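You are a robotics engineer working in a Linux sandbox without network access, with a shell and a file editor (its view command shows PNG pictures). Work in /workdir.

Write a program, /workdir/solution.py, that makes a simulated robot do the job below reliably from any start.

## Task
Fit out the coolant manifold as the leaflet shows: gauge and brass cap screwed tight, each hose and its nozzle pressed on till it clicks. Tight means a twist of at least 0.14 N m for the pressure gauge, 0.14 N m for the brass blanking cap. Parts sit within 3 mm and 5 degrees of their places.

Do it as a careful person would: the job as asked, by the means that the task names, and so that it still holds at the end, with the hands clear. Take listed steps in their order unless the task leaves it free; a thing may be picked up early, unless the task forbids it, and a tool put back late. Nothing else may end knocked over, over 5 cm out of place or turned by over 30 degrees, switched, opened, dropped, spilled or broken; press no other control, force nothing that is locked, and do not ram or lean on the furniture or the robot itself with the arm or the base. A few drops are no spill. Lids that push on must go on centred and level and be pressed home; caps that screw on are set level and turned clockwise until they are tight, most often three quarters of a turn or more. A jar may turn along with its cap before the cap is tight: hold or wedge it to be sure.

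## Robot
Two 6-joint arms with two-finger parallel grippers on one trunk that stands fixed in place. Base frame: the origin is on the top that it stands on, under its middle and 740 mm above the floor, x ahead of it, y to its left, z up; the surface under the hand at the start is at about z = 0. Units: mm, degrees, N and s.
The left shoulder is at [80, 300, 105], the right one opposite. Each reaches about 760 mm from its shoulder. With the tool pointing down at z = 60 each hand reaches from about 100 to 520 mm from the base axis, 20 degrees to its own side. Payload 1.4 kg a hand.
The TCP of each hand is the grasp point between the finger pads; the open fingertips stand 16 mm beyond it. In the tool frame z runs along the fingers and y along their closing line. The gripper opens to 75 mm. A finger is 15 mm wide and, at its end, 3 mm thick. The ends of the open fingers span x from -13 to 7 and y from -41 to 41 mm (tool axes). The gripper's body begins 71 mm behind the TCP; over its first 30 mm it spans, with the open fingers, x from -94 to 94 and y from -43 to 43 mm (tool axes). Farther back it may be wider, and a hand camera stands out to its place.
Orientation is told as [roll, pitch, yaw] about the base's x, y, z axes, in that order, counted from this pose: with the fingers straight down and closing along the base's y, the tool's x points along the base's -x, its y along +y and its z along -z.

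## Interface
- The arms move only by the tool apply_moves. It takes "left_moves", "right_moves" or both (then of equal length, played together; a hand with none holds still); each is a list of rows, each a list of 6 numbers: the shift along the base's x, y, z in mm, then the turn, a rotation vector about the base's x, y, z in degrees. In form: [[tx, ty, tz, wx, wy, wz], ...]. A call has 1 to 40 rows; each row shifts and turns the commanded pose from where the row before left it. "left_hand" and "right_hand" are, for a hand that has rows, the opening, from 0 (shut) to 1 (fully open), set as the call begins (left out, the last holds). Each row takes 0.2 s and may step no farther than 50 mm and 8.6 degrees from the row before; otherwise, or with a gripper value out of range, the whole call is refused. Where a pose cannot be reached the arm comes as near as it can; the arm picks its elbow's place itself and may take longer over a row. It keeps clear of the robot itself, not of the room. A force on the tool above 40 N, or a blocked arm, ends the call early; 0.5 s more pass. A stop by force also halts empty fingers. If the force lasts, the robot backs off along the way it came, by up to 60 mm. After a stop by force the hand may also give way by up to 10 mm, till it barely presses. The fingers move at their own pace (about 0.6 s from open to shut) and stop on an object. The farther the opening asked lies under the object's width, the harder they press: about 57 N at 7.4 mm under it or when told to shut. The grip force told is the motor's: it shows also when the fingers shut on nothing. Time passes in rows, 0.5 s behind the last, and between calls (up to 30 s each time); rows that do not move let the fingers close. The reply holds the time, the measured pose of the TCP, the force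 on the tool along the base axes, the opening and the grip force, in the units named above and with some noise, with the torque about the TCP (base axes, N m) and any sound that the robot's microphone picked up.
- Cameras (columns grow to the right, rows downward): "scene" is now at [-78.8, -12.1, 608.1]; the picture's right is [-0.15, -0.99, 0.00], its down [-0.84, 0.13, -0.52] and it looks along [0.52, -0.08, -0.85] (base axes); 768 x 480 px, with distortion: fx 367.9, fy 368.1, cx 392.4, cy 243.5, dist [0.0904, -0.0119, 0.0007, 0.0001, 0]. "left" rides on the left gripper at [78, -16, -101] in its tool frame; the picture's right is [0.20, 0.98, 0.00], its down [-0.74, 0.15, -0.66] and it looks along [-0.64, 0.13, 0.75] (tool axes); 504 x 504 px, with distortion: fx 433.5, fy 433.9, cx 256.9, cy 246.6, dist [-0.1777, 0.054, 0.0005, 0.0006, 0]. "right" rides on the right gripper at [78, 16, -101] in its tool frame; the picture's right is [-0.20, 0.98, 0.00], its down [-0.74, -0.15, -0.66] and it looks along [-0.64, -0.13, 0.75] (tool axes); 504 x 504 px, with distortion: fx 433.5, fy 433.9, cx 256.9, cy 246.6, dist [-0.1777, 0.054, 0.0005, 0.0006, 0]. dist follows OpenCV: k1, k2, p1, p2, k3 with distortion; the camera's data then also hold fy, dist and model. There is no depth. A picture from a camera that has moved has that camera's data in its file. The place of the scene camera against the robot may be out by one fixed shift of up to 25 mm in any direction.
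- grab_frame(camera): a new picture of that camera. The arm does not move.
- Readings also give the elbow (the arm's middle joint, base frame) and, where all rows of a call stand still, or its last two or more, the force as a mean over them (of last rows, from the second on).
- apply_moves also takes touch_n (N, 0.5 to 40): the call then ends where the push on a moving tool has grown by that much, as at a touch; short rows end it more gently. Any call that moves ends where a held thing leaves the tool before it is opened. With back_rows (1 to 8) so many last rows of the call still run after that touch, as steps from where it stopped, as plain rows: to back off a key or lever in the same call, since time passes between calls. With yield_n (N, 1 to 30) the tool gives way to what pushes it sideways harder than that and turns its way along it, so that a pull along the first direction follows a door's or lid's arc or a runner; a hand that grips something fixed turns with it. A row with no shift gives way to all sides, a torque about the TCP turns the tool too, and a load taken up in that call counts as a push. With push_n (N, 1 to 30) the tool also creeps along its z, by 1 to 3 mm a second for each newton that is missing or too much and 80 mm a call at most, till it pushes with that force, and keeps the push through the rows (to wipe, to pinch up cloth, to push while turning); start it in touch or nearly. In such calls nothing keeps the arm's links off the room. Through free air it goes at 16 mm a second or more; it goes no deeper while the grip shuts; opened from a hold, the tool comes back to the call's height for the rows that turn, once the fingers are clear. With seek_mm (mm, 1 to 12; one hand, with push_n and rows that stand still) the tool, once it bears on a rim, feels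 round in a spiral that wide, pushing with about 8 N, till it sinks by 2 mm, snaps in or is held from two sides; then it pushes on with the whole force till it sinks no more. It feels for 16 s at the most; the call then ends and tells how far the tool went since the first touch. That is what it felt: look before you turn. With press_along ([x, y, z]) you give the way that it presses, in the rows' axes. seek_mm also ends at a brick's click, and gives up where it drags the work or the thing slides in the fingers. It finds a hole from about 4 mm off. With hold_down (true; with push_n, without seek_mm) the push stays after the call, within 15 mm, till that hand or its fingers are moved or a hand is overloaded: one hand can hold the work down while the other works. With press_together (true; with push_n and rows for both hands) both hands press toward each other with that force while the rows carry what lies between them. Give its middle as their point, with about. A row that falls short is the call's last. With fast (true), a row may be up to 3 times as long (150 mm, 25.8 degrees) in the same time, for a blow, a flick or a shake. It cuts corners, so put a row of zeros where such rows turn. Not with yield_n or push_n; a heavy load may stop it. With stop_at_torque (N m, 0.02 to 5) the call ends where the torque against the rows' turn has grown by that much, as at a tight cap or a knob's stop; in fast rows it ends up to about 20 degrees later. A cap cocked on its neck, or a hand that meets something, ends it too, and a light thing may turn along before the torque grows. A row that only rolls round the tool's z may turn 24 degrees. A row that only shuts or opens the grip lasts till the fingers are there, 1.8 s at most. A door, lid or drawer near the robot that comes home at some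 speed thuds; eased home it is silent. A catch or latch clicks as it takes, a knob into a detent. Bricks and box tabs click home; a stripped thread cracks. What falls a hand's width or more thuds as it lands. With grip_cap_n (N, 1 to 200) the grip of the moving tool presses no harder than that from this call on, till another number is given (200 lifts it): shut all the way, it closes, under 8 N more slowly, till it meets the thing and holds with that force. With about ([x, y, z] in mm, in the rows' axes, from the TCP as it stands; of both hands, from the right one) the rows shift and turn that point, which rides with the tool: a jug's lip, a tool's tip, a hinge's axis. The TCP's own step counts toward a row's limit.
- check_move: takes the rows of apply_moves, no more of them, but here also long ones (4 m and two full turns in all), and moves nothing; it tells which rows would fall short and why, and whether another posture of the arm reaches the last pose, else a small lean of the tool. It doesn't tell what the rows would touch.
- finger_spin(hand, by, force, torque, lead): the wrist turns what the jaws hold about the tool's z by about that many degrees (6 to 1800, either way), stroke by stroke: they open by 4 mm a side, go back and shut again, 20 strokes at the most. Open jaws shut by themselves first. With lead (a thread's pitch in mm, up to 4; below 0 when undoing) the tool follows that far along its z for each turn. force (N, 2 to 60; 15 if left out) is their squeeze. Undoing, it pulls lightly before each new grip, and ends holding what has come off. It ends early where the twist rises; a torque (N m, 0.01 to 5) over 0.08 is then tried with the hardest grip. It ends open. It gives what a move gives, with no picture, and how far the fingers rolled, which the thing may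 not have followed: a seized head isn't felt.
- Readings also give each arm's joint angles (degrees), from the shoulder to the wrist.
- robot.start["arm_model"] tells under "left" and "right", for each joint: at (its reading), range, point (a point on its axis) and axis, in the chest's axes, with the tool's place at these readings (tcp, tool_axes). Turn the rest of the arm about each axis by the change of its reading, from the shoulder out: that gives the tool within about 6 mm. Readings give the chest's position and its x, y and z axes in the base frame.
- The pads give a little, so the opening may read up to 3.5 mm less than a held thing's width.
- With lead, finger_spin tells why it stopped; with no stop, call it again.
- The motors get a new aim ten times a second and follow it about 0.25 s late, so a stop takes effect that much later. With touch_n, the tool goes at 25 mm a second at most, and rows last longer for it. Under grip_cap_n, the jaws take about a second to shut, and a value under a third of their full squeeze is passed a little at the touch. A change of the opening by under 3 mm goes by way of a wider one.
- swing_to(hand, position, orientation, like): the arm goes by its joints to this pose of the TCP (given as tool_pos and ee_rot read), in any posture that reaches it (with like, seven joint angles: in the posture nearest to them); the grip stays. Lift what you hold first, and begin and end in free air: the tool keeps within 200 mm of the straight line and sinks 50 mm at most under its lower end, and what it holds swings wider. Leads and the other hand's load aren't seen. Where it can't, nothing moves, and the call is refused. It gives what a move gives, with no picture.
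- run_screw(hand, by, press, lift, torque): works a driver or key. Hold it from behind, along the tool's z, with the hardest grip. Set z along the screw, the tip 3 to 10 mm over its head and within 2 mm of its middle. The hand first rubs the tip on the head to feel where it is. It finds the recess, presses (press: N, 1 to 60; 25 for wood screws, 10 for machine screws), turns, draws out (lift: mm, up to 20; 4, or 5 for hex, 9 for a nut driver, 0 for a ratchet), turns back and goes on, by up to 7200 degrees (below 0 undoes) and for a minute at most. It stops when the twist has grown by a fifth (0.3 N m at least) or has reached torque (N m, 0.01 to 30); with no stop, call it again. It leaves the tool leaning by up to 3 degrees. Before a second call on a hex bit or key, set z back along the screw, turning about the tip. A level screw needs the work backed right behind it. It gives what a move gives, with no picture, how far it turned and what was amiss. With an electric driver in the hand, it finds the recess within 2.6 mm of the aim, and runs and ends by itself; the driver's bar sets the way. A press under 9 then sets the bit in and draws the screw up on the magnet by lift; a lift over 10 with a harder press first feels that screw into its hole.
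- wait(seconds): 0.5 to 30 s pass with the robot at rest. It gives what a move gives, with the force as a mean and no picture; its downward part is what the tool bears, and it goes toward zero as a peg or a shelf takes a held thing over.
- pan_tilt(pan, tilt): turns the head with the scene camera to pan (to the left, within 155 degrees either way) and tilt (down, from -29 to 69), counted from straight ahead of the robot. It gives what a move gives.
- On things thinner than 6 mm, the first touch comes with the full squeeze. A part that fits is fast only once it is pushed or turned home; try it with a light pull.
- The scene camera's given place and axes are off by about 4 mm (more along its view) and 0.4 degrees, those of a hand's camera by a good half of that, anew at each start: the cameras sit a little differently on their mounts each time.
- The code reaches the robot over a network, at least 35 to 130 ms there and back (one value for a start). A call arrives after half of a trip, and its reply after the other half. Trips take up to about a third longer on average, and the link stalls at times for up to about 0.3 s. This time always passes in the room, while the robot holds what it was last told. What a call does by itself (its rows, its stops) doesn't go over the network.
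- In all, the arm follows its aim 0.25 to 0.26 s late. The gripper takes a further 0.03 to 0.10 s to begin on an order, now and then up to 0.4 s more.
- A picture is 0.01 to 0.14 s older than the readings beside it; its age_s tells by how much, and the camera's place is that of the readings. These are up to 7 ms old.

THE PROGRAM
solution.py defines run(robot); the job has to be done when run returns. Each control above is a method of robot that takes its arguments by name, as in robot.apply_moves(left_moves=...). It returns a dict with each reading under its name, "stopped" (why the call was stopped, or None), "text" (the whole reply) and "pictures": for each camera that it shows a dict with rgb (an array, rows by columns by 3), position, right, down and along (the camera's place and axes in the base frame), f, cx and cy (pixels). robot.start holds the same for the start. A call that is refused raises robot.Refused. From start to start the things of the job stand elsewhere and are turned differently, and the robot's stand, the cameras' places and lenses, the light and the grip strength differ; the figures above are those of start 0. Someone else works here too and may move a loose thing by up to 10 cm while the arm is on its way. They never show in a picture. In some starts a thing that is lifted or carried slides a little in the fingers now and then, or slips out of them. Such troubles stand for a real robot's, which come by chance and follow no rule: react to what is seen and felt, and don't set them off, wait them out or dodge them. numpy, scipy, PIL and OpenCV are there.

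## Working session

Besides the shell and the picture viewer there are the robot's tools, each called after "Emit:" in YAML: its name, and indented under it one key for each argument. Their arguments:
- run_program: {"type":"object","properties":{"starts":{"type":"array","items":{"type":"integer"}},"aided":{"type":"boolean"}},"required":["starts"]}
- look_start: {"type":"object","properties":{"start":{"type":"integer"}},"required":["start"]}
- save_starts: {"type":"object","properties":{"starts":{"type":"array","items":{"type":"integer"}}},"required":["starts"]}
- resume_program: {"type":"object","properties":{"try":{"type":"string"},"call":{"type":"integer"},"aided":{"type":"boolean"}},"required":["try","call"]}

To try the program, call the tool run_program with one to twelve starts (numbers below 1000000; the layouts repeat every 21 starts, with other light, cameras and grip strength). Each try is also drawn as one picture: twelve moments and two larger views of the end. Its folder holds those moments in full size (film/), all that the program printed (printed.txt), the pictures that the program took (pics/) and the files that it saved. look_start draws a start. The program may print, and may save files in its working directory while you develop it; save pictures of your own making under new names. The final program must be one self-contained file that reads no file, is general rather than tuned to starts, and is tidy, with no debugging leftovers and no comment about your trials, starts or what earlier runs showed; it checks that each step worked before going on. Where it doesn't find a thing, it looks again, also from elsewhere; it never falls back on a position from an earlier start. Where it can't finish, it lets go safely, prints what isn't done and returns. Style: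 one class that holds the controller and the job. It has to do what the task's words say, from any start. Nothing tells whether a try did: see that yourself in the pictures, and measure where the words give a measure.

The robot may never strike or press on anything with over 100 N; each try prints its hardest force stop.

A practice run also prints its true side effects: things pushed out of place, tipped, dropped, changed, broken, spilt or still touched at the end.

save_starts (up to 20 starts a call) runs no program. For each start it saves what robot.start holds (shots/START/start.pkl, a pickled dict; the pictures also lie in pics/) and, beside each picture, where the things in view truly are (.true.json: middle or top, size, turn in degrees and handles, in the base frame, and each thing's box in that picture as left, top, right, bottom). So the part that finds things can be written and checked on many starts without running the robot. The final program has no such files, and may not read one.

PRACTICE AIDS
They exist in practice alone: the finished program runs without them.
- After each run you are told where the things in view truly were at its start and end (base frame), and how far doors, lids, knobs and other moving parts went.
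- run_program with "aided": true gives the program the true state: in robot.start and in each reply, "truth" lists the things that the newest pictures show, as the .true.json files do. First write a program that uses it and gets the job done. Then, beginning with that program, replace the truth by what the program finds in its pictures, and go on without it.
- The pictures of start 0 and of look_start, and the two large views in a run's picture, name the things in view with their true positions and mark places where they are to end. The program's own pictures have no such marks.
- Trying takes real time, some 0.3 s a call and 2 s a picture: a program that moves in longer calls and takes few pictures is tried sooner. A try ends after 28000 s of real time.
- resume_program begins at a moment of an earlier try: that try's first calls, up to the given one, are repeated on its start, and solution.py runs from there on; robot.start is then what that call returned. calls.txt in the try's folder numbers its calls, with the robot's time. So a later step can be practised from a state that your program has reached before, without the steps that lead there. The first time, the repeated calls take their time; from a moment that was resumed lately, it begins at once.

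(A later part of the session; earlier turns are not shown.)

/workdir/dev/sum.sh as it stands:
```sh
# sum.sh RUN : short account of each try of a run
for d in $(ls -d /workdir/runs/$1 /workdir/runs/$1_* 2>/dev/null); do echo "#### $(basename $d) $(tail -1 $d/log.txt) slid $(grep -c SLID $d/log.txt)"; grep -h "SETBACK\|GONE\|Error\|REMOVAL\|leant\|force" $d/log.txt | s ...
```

Emit:
run_program:
  starts: [75,76,77,78,79,80,81,82,83,64]
  aided: true

```text
start 75: the program ran to its end; ended at 824 s after 525 calls; force stops 0; side effects: none; picture: runs/038_start75/film.png
truly, at the start (base frame, mm): pressure gauge middle [173.0, -213.0, 17.0], turned 75.0 degrees; brass blanking cap middle [354.0, -356.0, 13.0], turned -81.0 degrees; long coolant hose middle [403.0, -13.0, 63.0], turned -90.0 degrees; medium coolant hose middle [349.0, -13.0, 49.0], turned -90.0 degrees; short coolant hose middle [242.0, -209.0, 25.0], turned 88.0 degrees; needle nozzle middle [419.0, -203.0, 20.0], turned -172.0 degrees; shower nozzle middle [258.0, -503.0, 16.0], turned -48.0 degrees; yellow collet middle [419.0, 182.0, 23.0], turned -90.0 degrees; blue collet middle [363.0, 182.0, 23.0], turned -90.0 degrees; blue collet middle [307.0, 182.0, 23.0], turned -90.0 degrees; knurled collet nut middle [255.0, 289.0, 11.0], turned -90.0 degrees; nozzle peg board middle [339.0, -412.0, 9.0], turned -89.0 degrees; knurled collet nut middle [255.0, 363.0, 11.0], turned -90.0 degrees; ball stylus middle [419.0, 128.0, 47.0], turned -90.0 degrees; spot drill middle [363.0, 128.0, 43.0], turned -90.0 degrees; collet block middle [335.0, 155.0, 9.0], turned -90.0 degrees
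truly, at the end (base frame, mm): pressure gauge middle [340.0, -120.0, 51.0], turned 145.0 degrees; brass blanking cap middle [340.0, -320.0, 42.0], turned -95.0 degrees; long coolant hose middle [340.0, -220.0, 89.0], turned -91.0 degrees; medium coolant hose middle [340.0, -178.0, 75.0], turned -143.0 degrees; short coolant hose middle [340.0, -262.0, 61.0], turned 69.0 degrees; needle nozzle middle [340.0, -220.0, 154.0], turned -63.0 degrees; shower nozzle middle [340.0, -178.0, 122.0], turned 13.0 degrees; wide nozzle middle [340.0, -262.0, 92.0], turned 151.0 degrees; blue collet middle [307.0, 182.0, 23.0], turned -90.0 degrees; blue collet middle [363.0, 182.0, 23.0], turned -90.0 degrees; coolant manifold leaflet middle [590.0, -250.0, 133.0], turned -82.0 degrees; knurled collet nut middle [255.0, 289.0, 11.0], turned -90.0 degrees; spot drill middle [363.0, 128.0, 43.0], turned -90.0 degrees; edge finder middle [251.0, 128.0, 45.0], turned -90.0 degrees; knurled collet nut middle [255.0, 363.0, 11.0], turned -90.0 degrees; yellow collet middle [251.0, 182.0, 23.0], turned -90.0 degrees
The manifold is fitted out.

start 76: the program ran to its end; ended at 921 s after 567 calls; force stops 0; side effects: none; picture: runs/038_start76/film.png
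truly, at the start (base frame, mm): pressure gauge middle [306.0, -220.0, 17.0], turned 111.0 degrees; brass blanking cap middle [129.0, 13.0, 8.0], turned -8.0 degrees; long coolant hose middle [382.0, 121.0, 63.0], turned -90.0 degrees; medium coolant hose middle [328.0, 121.0, 49.0], turned -90.0 degrees; short coolant hose middle [365.0, -121.0, 25.0], turned -54.0 degrees; needle nozzle middle [285.0, -233.0, 6.0], turned 134.0 degrees; shower nozzle middle [250.0, -393.0, 16.0], turned 27.0 degrees; wide nozzle middle [322.0, -286.0, 24.0], turned -40.0 degrees; ball stylus middle [319.0, 228.0, 47.0], turned -90.0 degrees; yellow collet middle [319.0, 282.0, 23.0], turned -90.0 degrees; spot drill middle [263.0, 228.0, 43.0], turned -90.0 degrees; blue collet middle [263.0, 282.0, 23.0], turned -90.0 degrees; hose peg board middle [301.0, 121.0, 9.0], turned -90.0 degrees; nozzle peg board middle [268.0, -306.0, 9.0], turned -91.0 degrees; coolant manifold leaflet middle [507.0, -156.0, 133.0], turned -92.0 degrees; collet block middle [235.0, 255.0, 9.0], turned -90.0 degrees
truly, at the end (base frame, mm): pressure gauge middle [240.0, -20.0, 51.0], turned 101.0 degrees; brass blanking cap middle [240.0, -220.0, 42.0], turned -115.0 degrees; long coolant hose middle [240.0, -120.0, 89.0], turned -90.0 degrees; medium coolant hose middle [240.0, -78.0, 75.0], turned 151.0 degrees; short coolant hose middle [240.0, -162.0, 61.0], turned 84.0 degrees; needle nozzle middle [240.0, -120.0, 154.0], turned 165.0 degrees; shower nozzle middle [240.0, -78.0, 122.0], turned 167.0 degrees; wide nozzle middle [240.0, -162.0, 92.0], turned 19.0 degrees; ball stylus middle [319.0, 228.0, 47.0], turned -90.0 degrees; spot drill middle [263.0, 228.0, 43.0], turned -90.0 degrees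; yellow collet middle [319.0, 282.0, 23.0], turned -90.0 degrees; blue collet middle [263.0, 282.0, 23.0], turned -90.0 degrees; coolant manifold leaflet middle [507.0, -156.0, 133.0], turned -92.0 degrees; engraving point middle [207.0, 228.0, 42.0], turned -90.0 degrees; tool holder leaflet middle [489.0, 500.0, 133.0], turned -90.0 degrees; blue collet middle [207.0, 282.0, 23.0], turned -90.0 degrees
Setback in fit: it is not where it was
The manifold is fitted out.

start 77: the program ran to its end; ended at 1159 s after 776 calls; force stops 0; side effects: none; picture: runs/038_start77/film.png
truly, at the start (base frame, mm): pressure gauge middle [433.0, -264.0, 17.0], turned 11.0 degrees; brass blanking cap middle [172.0, -329.0, 8.0], turned -42.0 degrees; long coolant hose middle [366.0, -28.0, 63.0], turned -118.0 degrees; medium coolant hose middle [319.0, -3.0, 49.0], turned -118.0 degrees; short coolant hose middle [423.0, -161.0, 25.0], turned 123.0 degrees; needle nozzle middle [223.0, -220.0, 20.0], turned 109.0 degrees; shower nozzle middle [284.0, -318.0, 16.0], turned 69.0 degrees; wide nozzle middle [249.0, -117.0, 14.0], turned 86.0 degrees; yellow collet middle [419.0, 182.0, 23.0], turned -90.0 degrees; blue collet middle [363.0, 182.0, 23.0], turned -90.0 degrees; blue collet middle [307.0, 182.0, 23.0], turned -90.0 degrees; coolant manifold leaflet middle [574.0, -293.0, 133.0], turned -91.0 degrees; knurled collet nut middle [255.0, 289.0, 11.0], turned -90.0 degrees; nozzle peg board middle [340.0, -425.0, 9.0], turned -90.0 degrees; ball stylus middle [419.0, 128.0, 47.0], turned -90.0 degrees; knurled collet nut middle [255.0, 363.0, 11.0], turned -90.0 degrees
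truly, at the end (base frame, mm): pressure gauge middle [340.0, -120.0, 51.0], turned -119.0 degrees; brass blanking cap middle [340.0, -320.0, 42.0], turned 75.0 degrees; long coolant hose middle [340.0, -220.0, 89.0], turned -117.0 degrees; medium coolant hose middle [340.0, -178.0, 75.0], turned 162.0 degrees; short coolant hose middle [340.0, -262.0, 61.0], turned -118.0 degrees; needle nozzle middle [340.0, -220.0, 154.0], turned -170.0 degrees; shower nozzle middle [340.0, -178.0, 122.0], turned -1.0 degrees; wide nozzle middle [340.0, -262.0, 92.0], turned 156.0 degrees; coolant manifold leaflet middle [574.0, -293.0, 133.0], turned -91.0 degrees; blue collet middle [307.0, 182.0, 23.0], turned -90.0 degrees; blue collet middle [363.0, 182.0, 23.0], turned -90.0 degrees; spot drill middle [363.0, 128.0, 43.0], turned -90.0 degrees; knurled collet nut middle [255.0, 289.0, 11.0], turned -90.0 degrees; edge finder middle [251.0, 128.0, 45.0], turned -90.0 degrees; nozzle peg board middle [340.0, -425.0, 9.0], turned -90.0 degrees; engraving point middle [307.0, 128.0, 42.0], turned -90.0 degrees
Setback in fit: the move was stopped: stopped in row 25 (right hand): the held thing left the tool; the commanded pose is now the measured one
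Setback in fit: it lies otherwise than it seemed
Setback in fit: it lies otherwise than it seemed
Setback in fit: it lies otherwise than it seemed
Setback in fit: it has come off its nipple
Setback in fit: it is not where it was
The manifold is fitted out.

start 78: the program ran to its end; ended at 715 s after 448 calls; force stops 0; side effects: none; picture: runs/038_start78/film.png
truly, at the start (base frame, mm): pressure gauge middle [426.0, -250.0, 17.0], turned -97.0 degrees; brass blanking cap middle [253.0, -231.0, 8.0], turned 29.0 degrees; long coolant hose middle [529.0, -11.0, 63.0], turned -94.0 degrees; medium coolant hose middle [475.0, -7.0, 49.0], turned -94.0 degrees; short coolant hose middle [58.0, -117.0, 25.0], turned 95.0 degrees; needle nozzle middle [270.0, -186.0, 20.0], turned -134.0 degrees; shower nozzle middle [258.0, -311.0, 16.0], turned -46.0 degrees; wide nozzle middle [183.0, -239.0, 14.0], turned -67.0 degrees; yellow collet middle [419.0, 182.0, 23.0], turned -90.0 degrees; blue collet middle [363.0, 182.0, 23.0], turned -90.0 degrees; blue collet middle [307.0, 182.0, 23.0], turned -90.0 degrees; knurled collet nut middle [255.0, 289.0, 11.0], turned -90.0 degrees; nozzle peg board middle [340.0, -425.0, 9.0], turned -90.0 degrees; ball stylus middle [419.0, 128.0, 47.0], turned -90.0 degrees; spot drill middle [363.0, 128.0, 43.0], turned -90.0 degrees; knurled collet nut middle [255.0, 363.0, 11.0], turned -90.0 degrees
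truly, at the end (base frame, mm): pressure gauge middle [340.0, -120.0, 51.0], turned 42.0 degrees; brass blanking cap middle [340.0, -320.0, 42.0], turned 139.0 degrees; long coolant hose middle [340.0, -220.0, 89.0], turned -94.0 degrees; medium coolant hose middle [340.0, -178.0, 75.0], turned -154.0 degrees; short coolant hose middle [340.0, -262.0, 61.0], turned 14.0 degrees; needle nozzle middle [340.0, -220.0, 154.0], turned 146.0 degrees; shower nozzle middle [340.0, -178.0, 122.0], turned -46.0 degrees; wide nozzle middle [340.0, -262.0, 92.0], turned -78.0 degrees; coolant manifold leaflet middle [588.0, -287.0, 133.0], turned -92.0 degrees; blue collet middle [363.0, 182.0, 23.0], turned -90.0 degrees; blue collet middle [307.0, 182.0, 23.0], turned -90.0 degrees; spot drill middle [363.0, 128.0, 43.0], turned -90.0 degrees; knurled collet nut middle [255.0, 289.0, 11.0], turned -90.0 degrees; yellow collet middle [419.0, 182.0, 23.0], turned -90.0 degrees; edge finder middle [251.0, 128.0, 45.0], turned -90.0 degrees; engraving point middle [307.0, 128.0, 42.0], turned -90.0 degrees
The manifold is fitted out.

start 79: the program ran to its end; ended at 716 s after 452 calls; force stops 0; side effects: none; picture: runs/038_start79/film.png
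truly, at the start (base frame, mm): pressure gauge middle [244.0, -305.0, 17.0], turned -77.0 degrees; brass blanking cap middle [176.0, -198.0, 8.0], turned -137.0 degrees; long coolant hose middle [289.0, -11.0, 63.0], turned -73.0 degrees; medium coolant hose middle [238.0, -27.0, 49.0], turned -73.0 degrees; short coolant hose middle [417.0, 14.0, 25.0], turned -98.0 degrees; needle nozzle middle [251.0, -198.0, 20.0], turned -84.0 degrees; yellow collet middle [419.0, 182.0, 23.0], turned -90.0 degrees; blue collet middle [363.0, 182.0, 23.0], turned -90.0 degrees; blue collet middle [307.0, 182.0, 23.0], turned -90.0 degrees; knurled collet nut middle [255.0, 289.0, 11.0], turned -90.0 degrees; nozzle peg board middle [340.0, -425.0, 9.0], turned -90.0 degrees; ball stylus middle [419.0, 128.0, 47.0], turned -90.0 degrees; knurled collet nut middle [255.0, 363.0, 11.0], turned -90.0 degrees; spot drill middle [363.0, 128.0, 43.0], turned -90.0 degrees; collet block middle [335.0, 155.0, 9.0], turned -90.0 degrees; yellow collet middle [251.0, 182.0, 23.0], turned -90.0 degrees
truly, at the end (base frame, mm): pressure gauge middle [340.0, -120.0, 51.0], turned 3.0 degrees; brass blanking cap middle [340.0, -320.0, 42.0], turned -97.0 degrees; long coolant hose middle [340.0, -220.0, 89.0], turned 168.0 degrees; medium coolant hose middle [340.0, -178.0, 75.0], turned 168.0 degrees; short coolant hose middle [340.0, -262.0, 61.0], turned -118.0 degrees; needle nozzle middle [340.0, -220.0, 154.0], turned -33.0 degrees; shower nozzle middle [340.0, -178.0, 122.0], turned 105.0 degrees; wide nozzle middle [340.0, -262.0, 92.0], turned -102.0 degrees; coolant manifold leaflet middle [597.0, -232.0, 133.0], turned -94.0 degrees; blue collet middle [363.0, 182.0, 23.0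], turned -90.0 degrees; blue collet middle [307.0, 182.0, 23.0], turned -90.0 degrees; spot drill middle [363.0, 128.0, 43.0], turned -90.0 degrees; knurled collet nut middle [255.0, 289.0, 11.0], turned -90.0 degrees; edge finder middle [251.0, 128.0, 45.0], turned -90.0 degrees; engraving point middle [307.0, 128.0, 42.0], turned -90.0 degrees; yellow collet middle [419.0, 182.0, 23.0], turned -90.0 degrees
Setback in fit: it is not where it was
The manifold is fitted out.

start 80: the program ran to its end; ended at 741 s after 473 calls; force stops 0; side effects: none; picture: runs/038_start80/film.png
truly, at the start (base frame, mm): pressure gauge middle [311.0, 330.0, 17.0], turned -108.0 degrees; brass blanking cap middle [233.0, 277.0, 8.0], turned 93.0 degrees; long coolant hose middle [520.0, 325.0, 63.0], turned -121.0 degrees; medium coolant hose middle [474.0, 353.0, 49.0], turned -121.0 degrees; needle nozzle middle [389.0, 164.0, 20.0], turned -169.0 degrees; shower nozzle middle [149.0, 178.0, 16.0], turned -125.0 degrees; wide nozzle middle [-8.0, 196.0, 14.0], turned 106.0 degrees; hose peg board middle [451.0, 367.0, 9.0], turned -121.0 degrees; engraving point middle [520.0, 439.0, 42.0], turned -135.0 degrees; spot drill middle [559.0, 400.0, 43.0], turned -135.0 degrees; edge finder middle [480.0, 479.0, 45.0], turned -135.0 degrees; ball stylus middle [599.0, 360.0, 47.0], turned -135.0 degrees; collet block middle [559.0, 438.0, 9.0], turned -135.0 degrees; yellow collet middle [518.0, 517.0, 23.0], turned -135.0 degrees; coolant manifold leaflet middle [471.0, 23.0, 133.0], turned -133.0 degrees; yellow collet middle [637.0, 398.0, 23.0], turned -135.0 degrees
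truly, at the end (base frame, mm): pressure gauge middle [368.0, 240.0, 51.0], turned -68.0 degrees; brass blanking cap middle [226.0, 99.0, 42.0], turned 53.0 degrees; long coolant hose middle [297.0, 170.0, 89.0], turned -121.0 degrees; medium coolant hose middle [327.0, 199.0, 75.0], turned 158.0 degrees; short coolant hose middle [267.0, 140.0, 61.0], turned 145.0 degrees; needle nozzle middle [297.0, 169.0, 154.0], turned 102.0 degrees; shower nozzle middle [327.0, 200.0, 122.0], turned 145.0 degrees; wide nozzle middle [267.0, 140.0, 92.0], turned 157.0 degrees
The manifold is fitted out.

start 81: the program ran to its end; ended at 882 s after 582 calls; force stops 0; side effects: none; picture: runs/038_start81/film.png
truly, at the start (base frame, mm): pressure gauge middle [428.0, -287.0, 17.0], turned -58.0 degrees; brass blanking cap middle [137.0, -271.0, 8.0], turned 148.0 degrees; long coolant hose middle [357.0, -46.0, 63.0], turned -111.0 degrees; medium coolant hose middle [306.0, -27.0, 49.0], turned -111.0 degrees; short coolant hose middle [273.0, -292.0, 25.0], turned 94.0 degrees; needle nozzle middle [249.0, -128.0, 20.0], turned 88.0 degrees; yellow collet middle [419.0, 182.0, 23.0], turned -90.0 degrees; blue collet middle [363.0, 182.0, 23.0], turned -90.0 degrees; blue collet middle [307.0, 182.0, 23.0], turned -90.0 degrees; knurled collet nut middle [255.0, 289.0, 11.0], turned -90.0 degrees; nozzle peg board middle [340.0, -425.0, 9.0], turned -90.0 degrees; ball stylus middle [419.0, 128.0, 47.0], turned -90.0 degrees; spot drill middle [363.0, 128.0, 43.0], turned -90.0 degrees; knurled collet nut middle [255.0, 363.0, 11.0], turned -90.0 degrees; collet block middle [335.0, 155.0, 9.0], turned -90.0 degrees; coolant manifold leaflet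 middle [595.0, -291.0, 133.0], turned -92.0 degrees
truly, at the end (base frame, mm): pressure gauge middle [340.0, -120.0, 51.0], turned -148.0 degrees; brass blanking cap middle [340.0, -320.0, 42.0], turned 87.0 degrees; long coolant hose middle [340.0, -220.0, 89.0], turned -111.0 degrees; medium coolant hose middle [340.0, -178.0, 75.0], turned -152.0 degrees; short coolant hose middle [340.0, -262.0, 61.0], turned 124.0 degrees; needle nozzle middle [339.0, -220.0, 154.0], turned 58.0 degrees; shower nozzle middle [340.0, -178.0, 122.0], turned -76.0 degrees; wide nozzle middle [340.0, -262.0, 92.0], turned -82.0 degrees; coolant manifold leaflet middle [595.0, -291.0, 133.0], turned -92.0 degrees; blue collet middle [307.0, 182.0, 23.0], turned -90.0 degrees; blue collet middle [363.0, 182.0, 23.0], turned -90.0 degrees; knurled collet nut middle [255.0, 289.0, 11.0], turned -90.0 degrees; spot drill middle [363.0, 128.0, 43.0], turned -90.0 degrees; edge finder middle [251.0, 128.0, 45.0], turned -90.0 degrees; knurled collet nut middle [255.0, 363.0, 11.0], turned -90.0 degrees; engraving point middle [307.0, 128.0, 42.0], turned -90.0 degrees
Setback in fit: the fingers met something
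Setback in fit: no free way
The manifold is fitted out.

start 82: the program ran to its end; ended at 1127 s after 653 calls; force stops 0; side effects: none; picture: runs/038_start82/film.png
truly, at the start (base frame, mm): pressure gauge middle [448.0, -122.0, 17.0], turned -130.0 degrees; brass blanking cap middle [378.0, -71.0, 8.0], turned -121.0 degrees; long coolant hose middle [520.0, 93.0, 63.0], turned -88.0 degrees; medium coolant hose middle [466.0, 91.0, 49.0], turned -88.0 degrees; short coolant hose middle [283.0, -195.0, 8.0], turned 85.0 degrees; needle nozzle middle [350.0, -411.0, 20.0], turned 42.0 degrees; shower nozzle middle [211.0, -192.0, 16.0], turned -92.0 degrees; wide nozzle middle [264.0, -348.0, 24.0], turned 39.0 degrees; yellow collet middle [419.0, 282.0, 23.0], turned -90.0 degrees; blue collet middle [363.0, 282.0, 23.0], turned -90.0 degrees; ball stylus middle [419.0, 228.0, 47.0], turned -90.0 degrees; spot drill middle [363.0, 228.0, 43.0], turned -90.0 degrees; blue collet middle [307.0, 282.0, 23.0], turned -90.0 degrees; collet block middle [335.0, 255.0, 9.0], turned -90.0 degrees; engraving point middle [307.0, 228.0, 42.0], turned -90.0 degrees; yellow collet middle [251.0, 282.0, 23.0], turned -90.0 degrees
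truly, at the end (base frame, mm): pressure gauge middle [340.0, -20.0, 51.0], turned -160.0 degrees; brass blanking cap middle [340.0, -220.0, 42.0], turned -5.0 degrees; long coolant hose middle [340.0, -120.0, 89.0], turned -89.0 degrees; medium coolant hose middle [340.0, -78.0, 75.0], turned -109.0 degrees; short coolant hose middle [340.0, -162.0, 61.0], turned 18.0 degrees; needle nozzle middle [340.0, -120.0, 154.0], turned 13.0 degrees; shower nozzle middle [340.0, -78.0, 122.0], turned -22.0 degrees; wide nozzle middle [340.0, -162.0, 92.0], turned 166.0 degrees; spot drill middle [363.0, 228.0, 43.0], turned -90.0 degrees; edge finder middle [251.0, 228.0, 45.0], turned -90.0 degrees; engraving point middle [307.0, 228.0, 42.0], turned -90.0 degrees; ball stylus middle [419.0, 228.0, 47.0], turned -90.0 degrees; blue collet middle [363.0, 282.0, 23.0], turned -90.0 degrees; blue collet middle [307.0, 282.0, 23.0], turned -90.0 degrees; nozzle peg board middle [251.0, -337.0, 9.0], turned -97.0 degrees; yellow collet middle [419.0, 282.0, 23.0], turned -90.0 degrees
Setback in fit: it lies otherwise than it seemed
Setback in fit: it lies otherwise than it seemed
Setback in fit: it lies otherwise than it seemed
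Setback in fit: it lies otherwise than it seemed
Setback in fit: it lies otherwise than it seemed
Setback in fetch: it is not where it was
Setback in fetch: it is not where it was
Setback in fit: no free way
The manifold is fitted out.

start 83: the program ran to its end; ended at 744 s after 487 calls; force stops 0; side effects: none; picture: runs/038_start83/film.png
truly, at the start (base frame, mm): pressure gauge middle [434.0, -163.0, 17.0], turned 180.0 degrees; brass blanking cap middle [228.0, -136.0, 8.0], turned -76.0 degrees; long coolant hose middle [435.0, 119.0, 63.0], turned -96.0 degrees; medium coolant hose middle [382.0, 124.0, 49.0], turned -96.0 degrees; short coolant hose middle [283.0, -27.0, 25.0], turned 71.0 degrees; needle nozzle middle [444.0, -78.0, 20.0], turned -108.0 degrees; shower nozzle middle [176.0, -190.0, 16.0], turned -49.0 degrees; wide nozzle middle [311.0, -400.0, 14.0], turned -129.0 degrees; yellow collet middle [419.0, 282.0, 23.0], turned -90.0 degrees; blue collet middle [363.0, 282.0, 23.0], turned -90.0 degrees; ball stylus middle [419.0, 228.0, 47.0], turned -90.0 degrees; spot drill middle [363.0, 228.0, 43.0], turned -90.0 degrees; blue collet middle [307.0, 282.0, 23.0], turned -90.0 degrees; nozzle peg board middle [340.0, -325.0, 9.0], turned -90.0 degrees; collet block middle [335.0, 255.0, 9.0], turned -90.0 degrees; engraving point middle [307.0, 228.0, 42.0], turned -90.0 degrees
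truly, at the end (base frame, mm): pressure gauge middle [340.0, -20.0, 51.0], turned -61.0 degrees; brass blanking cap middle [340.0, -220.0, 42.0], turned -66.0 degrees; long coolant hose middle [340.0, -120.0, 89.0], turned -95.0 degrees; medium coolant hose middle [340.0, -78.0, 75.0], turned 125.0 degrees; short coolant hose middle [340.0, -162.0, 61.0], turned 180.0 degrees; needle nozzle middle [340.0, -120.0, 154.0], turned -137.0 degrees; shower nozzle middle [340.0, -78.0, 122.0], turned 11.0 degrees; wide nozzle middle [340.0, -162.0, 92.0], turned -41.0 degrees; edge finder middle [251.0, 228.0, 45.0], turned -90.0 degrees; spot drill middle [363.0, 228.0, 43.0], turned -90.0 degrees; engraving point middle [307.0, 228.0, 42.0], turned -90.0 degrees; ball stylus middle [419.0, 228.0, 47.0], turned -90.0 degrees; blue collet middle [307.0, 282.0, 23.0], turned -90.0 degrees; blue collet middle [363.0, 282.0, 23.0], turned -90.0 degrees; nozzle peg board middle [340.0, -325.0, 9.0], turned -90.0 degrees; yellow collet middle [251.0, 282.0, 23.0], turned -90.0 degrees
The manifold is fitted out.

start 64: the program ran to its end; ended at 747 s after 482 calls; force stops 0; side effects: none; picture: runs/038_start64/film.png
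truly, at the start (base frame, mm): pressure gauge middle [187.0, -47.0, 17.0], turned -102.0 degrees; brass blanking cap middle [419.0, -242.0, 8.0], turned -146.0 degrees; long coolant hose middle [424.0, -58.0, 63.0], turned -103.0 degrees; medium coolant hose middle [371.0, -46.0, 49.0], turned -103.0 degrees; short coolant hose middle [132.0, -12.0, 25.0], turned -122.0 degrees; needle nozzle middle [427.0, -303.0, 20.0], turned 18.0 degrees; wide nozzle middle [298.0, -221.0, 14.0], turned 149.0 degrees; yellow collet middle [419.0, 182.0, 23.0], turned -90.0 degrees; blue collet middle [363.0, 182.0, 23.0], turned -90.0 degrees; blue collet middle [307.0, 182.0, 23.0], turned -90.0 degrees; knurled collet nut middle [255.0, 289.0, 11.0], turned -90.0 degrees; nozzle peg board middle [340.0, -425.0, 9.0], turned -90.0 degrees; ball stylus middle [419.0, 128.0, 47.0], turned -90.0 degrees; knurled collet nut middle [255.0, 363.0, 11.0], turned -90.0 degrees; spot drill middle [363.0, 128.0, 43.0], turned -90.0 degrees; collet block middle [335.0, 155.0, 9.0], turned -90.0 degrees
truly, at the end (base frame, mm): pressure gauge middle [340.0, -120.0, 51.0], turned -172.0 degrees; brass blanking cap middle [340.0, -320.0, 42.0], turned -27.0 degrees; long coolant hose middle [340.0, -220.0, 89.0], turned 138.0 degrees; medium coolant hose middle [340.0, -178.0, 75.0], turned -143.0 degrees; short coolant hose middle [340.0, -262.0, 61.0], turned -82.0 degrees; needle nozzle middle [340.0, -220.0, 154.0], turned 117.0 degrees; shower nozzle middle [340.0, -178.0, 122.0], turned 159.0 degrees; wide nozzle middle [340.0, -262.0, 92.0], turned -132.0 degrees; coolant manifold leaflet middle [592.0, -241.0, 133.0], turned -87.0 degrees; blue collet middle [363.0, 182.0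, 23.0], turned -90.0 degrees; blue collet middle [307.0, 182.0, 23.0], turned -90.0 degrees; spot drill middle [363.0, 128.0, 43.0], turned -90.0 degrees; knurled collet nut middle [255.0, 289.0, 11.0], turned -90.0 degrees; nozzle peg board middle [340.0, -425.0, 9.0], turned -90.0 degrees; edge finder middle [251.0, 128.0, 45.0], turned -90.0 degrees; yellow collet middle [419.0, 182.0, 23.0], turned -90.0 degrees
The manifold is fitted out.
```

```bash
cd /workdir; sh dev/sum.sh 038 2>&1 | head -80
```

```text
#### 038_start64 real time 1019 cpu 67 MB 294 slid 0
turned 1082 1085
needle [0.9 0.4] [340, -220, 154], 1 shower [0.4 0.4] [340, -178, 122], 0 wide [0.2 0.3] [340, -262, 92], 1
The manifold is fitted out.
#### 038_start75 real time 1106 cpu 77 MB 289 slid 0
      1 REMOVAL BRAS~25(14,-137|1.6) right 9 lean 16 h 11 to [-175.9   64.5    0. ] cost 25 detour 100 6.2s
turned 1081 1088
needle [0.4 0.1] [340, -220, 154], 1 shower [0.2 0.3] [340, -178, 122], 0 wide [-0.7  0.3] [340, -262, 92], 1
The manifold is fitted out.
#### 038_start76 real time 1242 cpu 109 MB 297 slid 0
      1 ('it is not where it was')
      1 REMOVAL NEED~103(44,-114|1.8) right 16 lean 108 h 8 to [-154.  -347.3    0. ] cost 48 detour 30 37.0s
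      1 REMOVAL NEED~101(-155,-352|1.8) right 1 lean 68 h 10 to [ -66.9 -335.9    0. ] cost 18 detour 100 6.1s
turned 1079 1270
needle [0.5 0.5] [240, -120, 154], 1 shower [0.4 1.2] [240, -78, 122], 1 wide [0.3 1.1] [240, -162, 92], 1
The manifold is fitted out.
#### 038_start77 real time 1513 cpu 150 MB 301 slid 0
      1 ('the move was stopped: stopped in row 25 (right hand): the held thing left the tool; the commanded pose is now the measured one')
      3 ('it lies otherwise than it seemed')
      1 REMOVAL BRAS~88(-71,-121|1.7) none 27.5s
      1 REMOVAL BRAS~88(-71,-121|1.7) right 13 lean 62 h 12 to [-178.5 -237.6    0. ] cost 20 detour 100 6.0s
      1 REMOVAL SHOW(-55,-99|1.8) right 16 lean 28 h 28 to [-194.8 -243.6    0. ] cost 3 detour 100 17.0s
      1 REMOVAL BRAS~89(-71,-121|1.9) right 11 lean 61 h 11 to [ -58.4 -313.8    0. ] cost 19 detour 100 9.3s
      1 ('it has come off its nipple')
      1 ('it is not where it was')
turned 1081 1087
needle [1.2 0. ] [340, -220, 154], 1 shower [0.2 0.8] [340, -178, 122], 1 wide [0.7 0. ] [340, -262, 92], 0
The manifold is fitted out.
#### 038_start78 real time 962 cpu 57 MB 291 slid 0
turned 1079 1098
needle [0.4 0.3] [340, -220, 154], 0 shower [0.1 0.4] [340, -178, 122], 0 wide [0.6 0.2] [340, -262, 92], 0
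The manifold is fitted out.
#### 038_start79 real time 975 cpu 62 MB 301 slid 0
      1 ('it is not where it was')
turned 1080 1092
needle [1.  0.2] [340, -220, 154], 1 shower [-0.3  0.8] [340, -178, 122], 1 wide [-0.3 -0.1] [340, -262, 92], 1
The manifold is fitted out.
#### 038_start80 real time 1019 cpu 70 MB 290 slid 1
turned 1081 1100
needle [0.9 0.8] [297, 169, 154], 2 shower [-1.1  0.7] [327, 200, 122], 1 wide [0.4 0.9] [267, 140, 92], 1
The manifold is fitted out.
#### 038_start81 real time 1154 cpu 96 MB 293 slid 1
      1 REMOVAL BRAS(-208,-55|1.8) right 4 lean -19 h 14 to [-168.8 -265.     0. ] cost 8 detour 100 6.2s
      1 STOPPED stopped in row 3 (right hand): the force on the tool changed by as much as was asked; the commanded pose now lies on the r
      1   199 r 3 {'touch_n': 9} 43.8 0.0 ['stopped in row 3 (right hand): the force on the tool changed by as muc']
      1 STOPPED stopped in row 3 (right hand): the force on the tool changed by as much as was asked; the commanded pose now lies on the r
      1   203 r 3 {'touch_n': 9} 43.8 0.0 ['stopped in row 3 (right hand): the force on the tool changed by as muc']
      1 ('the fingers met something')
      1 REMOVAL BRAS(-203,-52|1.9) right 2 lean -16 h 11 to [-179.5 -275.7    0. ] cost 24 detour 100 5.2s
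      1 ('no free way')
      1 REMOVAL BRAS(-204,-53|1.8) right 4 lean -19 h 10 to [-191.  -273.9    0. ] cost 19 detour 100 5.3s
turned 1079 1080
needle [-1.3 -0.1] [339, -220, 154], 2 shower [0.2 0.7] [340, -178, 122], 0 wide [ 0.9 -0. ] [340, -262, 92], 0
The manifold is fitted out.
#### 038_start82 real time 1432 cpu 182 MB 313 slid 0
      2 ('it lies otherwise than it seemed')
      1 REMOVAL BRAS(38,49|1.8) none 6.5s
      1 ('it lies otherwise than it seemed')
      1 REMOVAL BRAS(38,50|1.9) none 7.1s
      1 ('it lies otherwise than it seemed')
      1 REMOVAL BRAS(38,49|1.8) none 6.8s
      1 ('it lies otherwise than it seemed')
      1 REMOVAL BRAS(38,50|1.8) right 8 lean -18 h 13 to [-132.    32.3    0. ] cost 16 detour 100 6.8s
      1 REMOVAL SHOR~90(-57,-75|1.8) right 2 lean -53 h 36 to [ -74.6 -349.1    0. ] cost 18 detour 100 10.3s
      1 ('it is not where it was')
      1 REMOVAL SHOR~91(-56,-74|1.8) left 2 lean 66 h 36 to [-133.1   39.     0. ] cost 27 detour 100 8.4s
      1 REMOVAL SHOR~90(-56,-74|1.8) right 1 lean -54 h 37 to [-167.1 -349.3    0. ] cost 31 detour 100 9.7s
      1 ('it is not where it was')
      1 REMOVAL SHOR~91(-56,-73|1.8) right 7 lean -84 h 35 to [-137.    34.7    0. ] cost 32 detour 21 19.0s
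turned 1079 1082
needle [1.2 0.2] [340, -120, 154], 1 shower [-0.2  0.6] [340, -78, 122], 0 wide [-0.4  0.7] [340, -162, 92], 1
The manifold is fitted out.
#### 038_start83 real time 1019 cpu 62 MB 283 slid 0
turned 1082 1082
needle [-0.   0.3] [340, -120, 154], 0 shower [-0.3  0.7] [340, -78, 122], 0 wide [ 0.7 -0.7] [340, -162, 92], 1
The manifold is fitted out.
```

```bash
cd /workdir; cat dev/sum.sh dev/story.sh; ls; ls tmp | head -80; wc -l dev/src/*.py
```

```text
# sum.sh RUN : short account of each try of a run
for d in $(ls -d /workdir/runs/$1 /workdir/runs/$1_* 2>/dev/null); do echo "#### $(basename $d) $(tail -1 $d/log.txt) slid $(grep -c SLID $d/log.txt)"; grep -h "SETBACK\|GONE\|Error\|REMOVAL\|leant\|force" $d/log.txt | sed "s/('true', //; s/ nozzle//; s/SETBACK Setback//; s/ t [0-9].* o / /" | cut -c1-130 | uniq -c | head -${2:-14}; grep -h "TIGHT" $d/log.txt | cut -d' ' -f3 | xargs echo turned; grep -h AXIS $d/log.txt | sed "s/('true', //; s/ nozzle//; s/AXIS //; s/\.0//g; s/, -*[0-9]*)$//" | tail -3 | xargs -d'\n' echo; tail -1 $d/printed.txt; done
# story.sh RUN FROM_PATTERN N : the decisions after a line
awk -v p="$2" '$0~p{f=1} f' /workdir/runs/$1/log.txt | grep -E "CHAOS|SETBACK|TRULY|STOPPED|REMOVAL|SET DOWN|^DIRECT|grasped|grades|SLID|GONE|TIGHT|snap" | sed "s/('true', //; s/SETBACK Setback//; s/\.0,/,/g; s/ [0-9.]*s$//; s/; the commanded.*//; s/stopped in row//; s/ nozzle//; s/ p \[.*o / /" | grep -v "stopped: chaos" | cut -c1-130 | uniq -c | sed 's/^ *1 //' | head -$3
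dev
pics
runs
shots
solution.py
start0
tmp
a.png
a.txt
b.png
b.txt
bound.pkl
cams.pkl
det2.pkl
det3.pkl
e1.py
e2.py
e3.py
e4.py
e5.py
log.txt
m.png
m0.png
m1.png
m2.png
m3.png
oracle.pkl
poses0.pkl
poses14.pkl
poses17.pkl
poses18.pkl
prof
sol_033.py
sol_037.py
src_025
src_029
src_035
src_037
    17 dev/src/a_head.py
   203 dev/src/b_geom.py
    55 dev/src/c_things.py
   271 dev/src/d_vision.py
   115 dev/src/e_body.py
   199 dev/src/f_find.py
   382 dev/src/j_job.py
   694 dev/src/k_job.py
  1936 total
```

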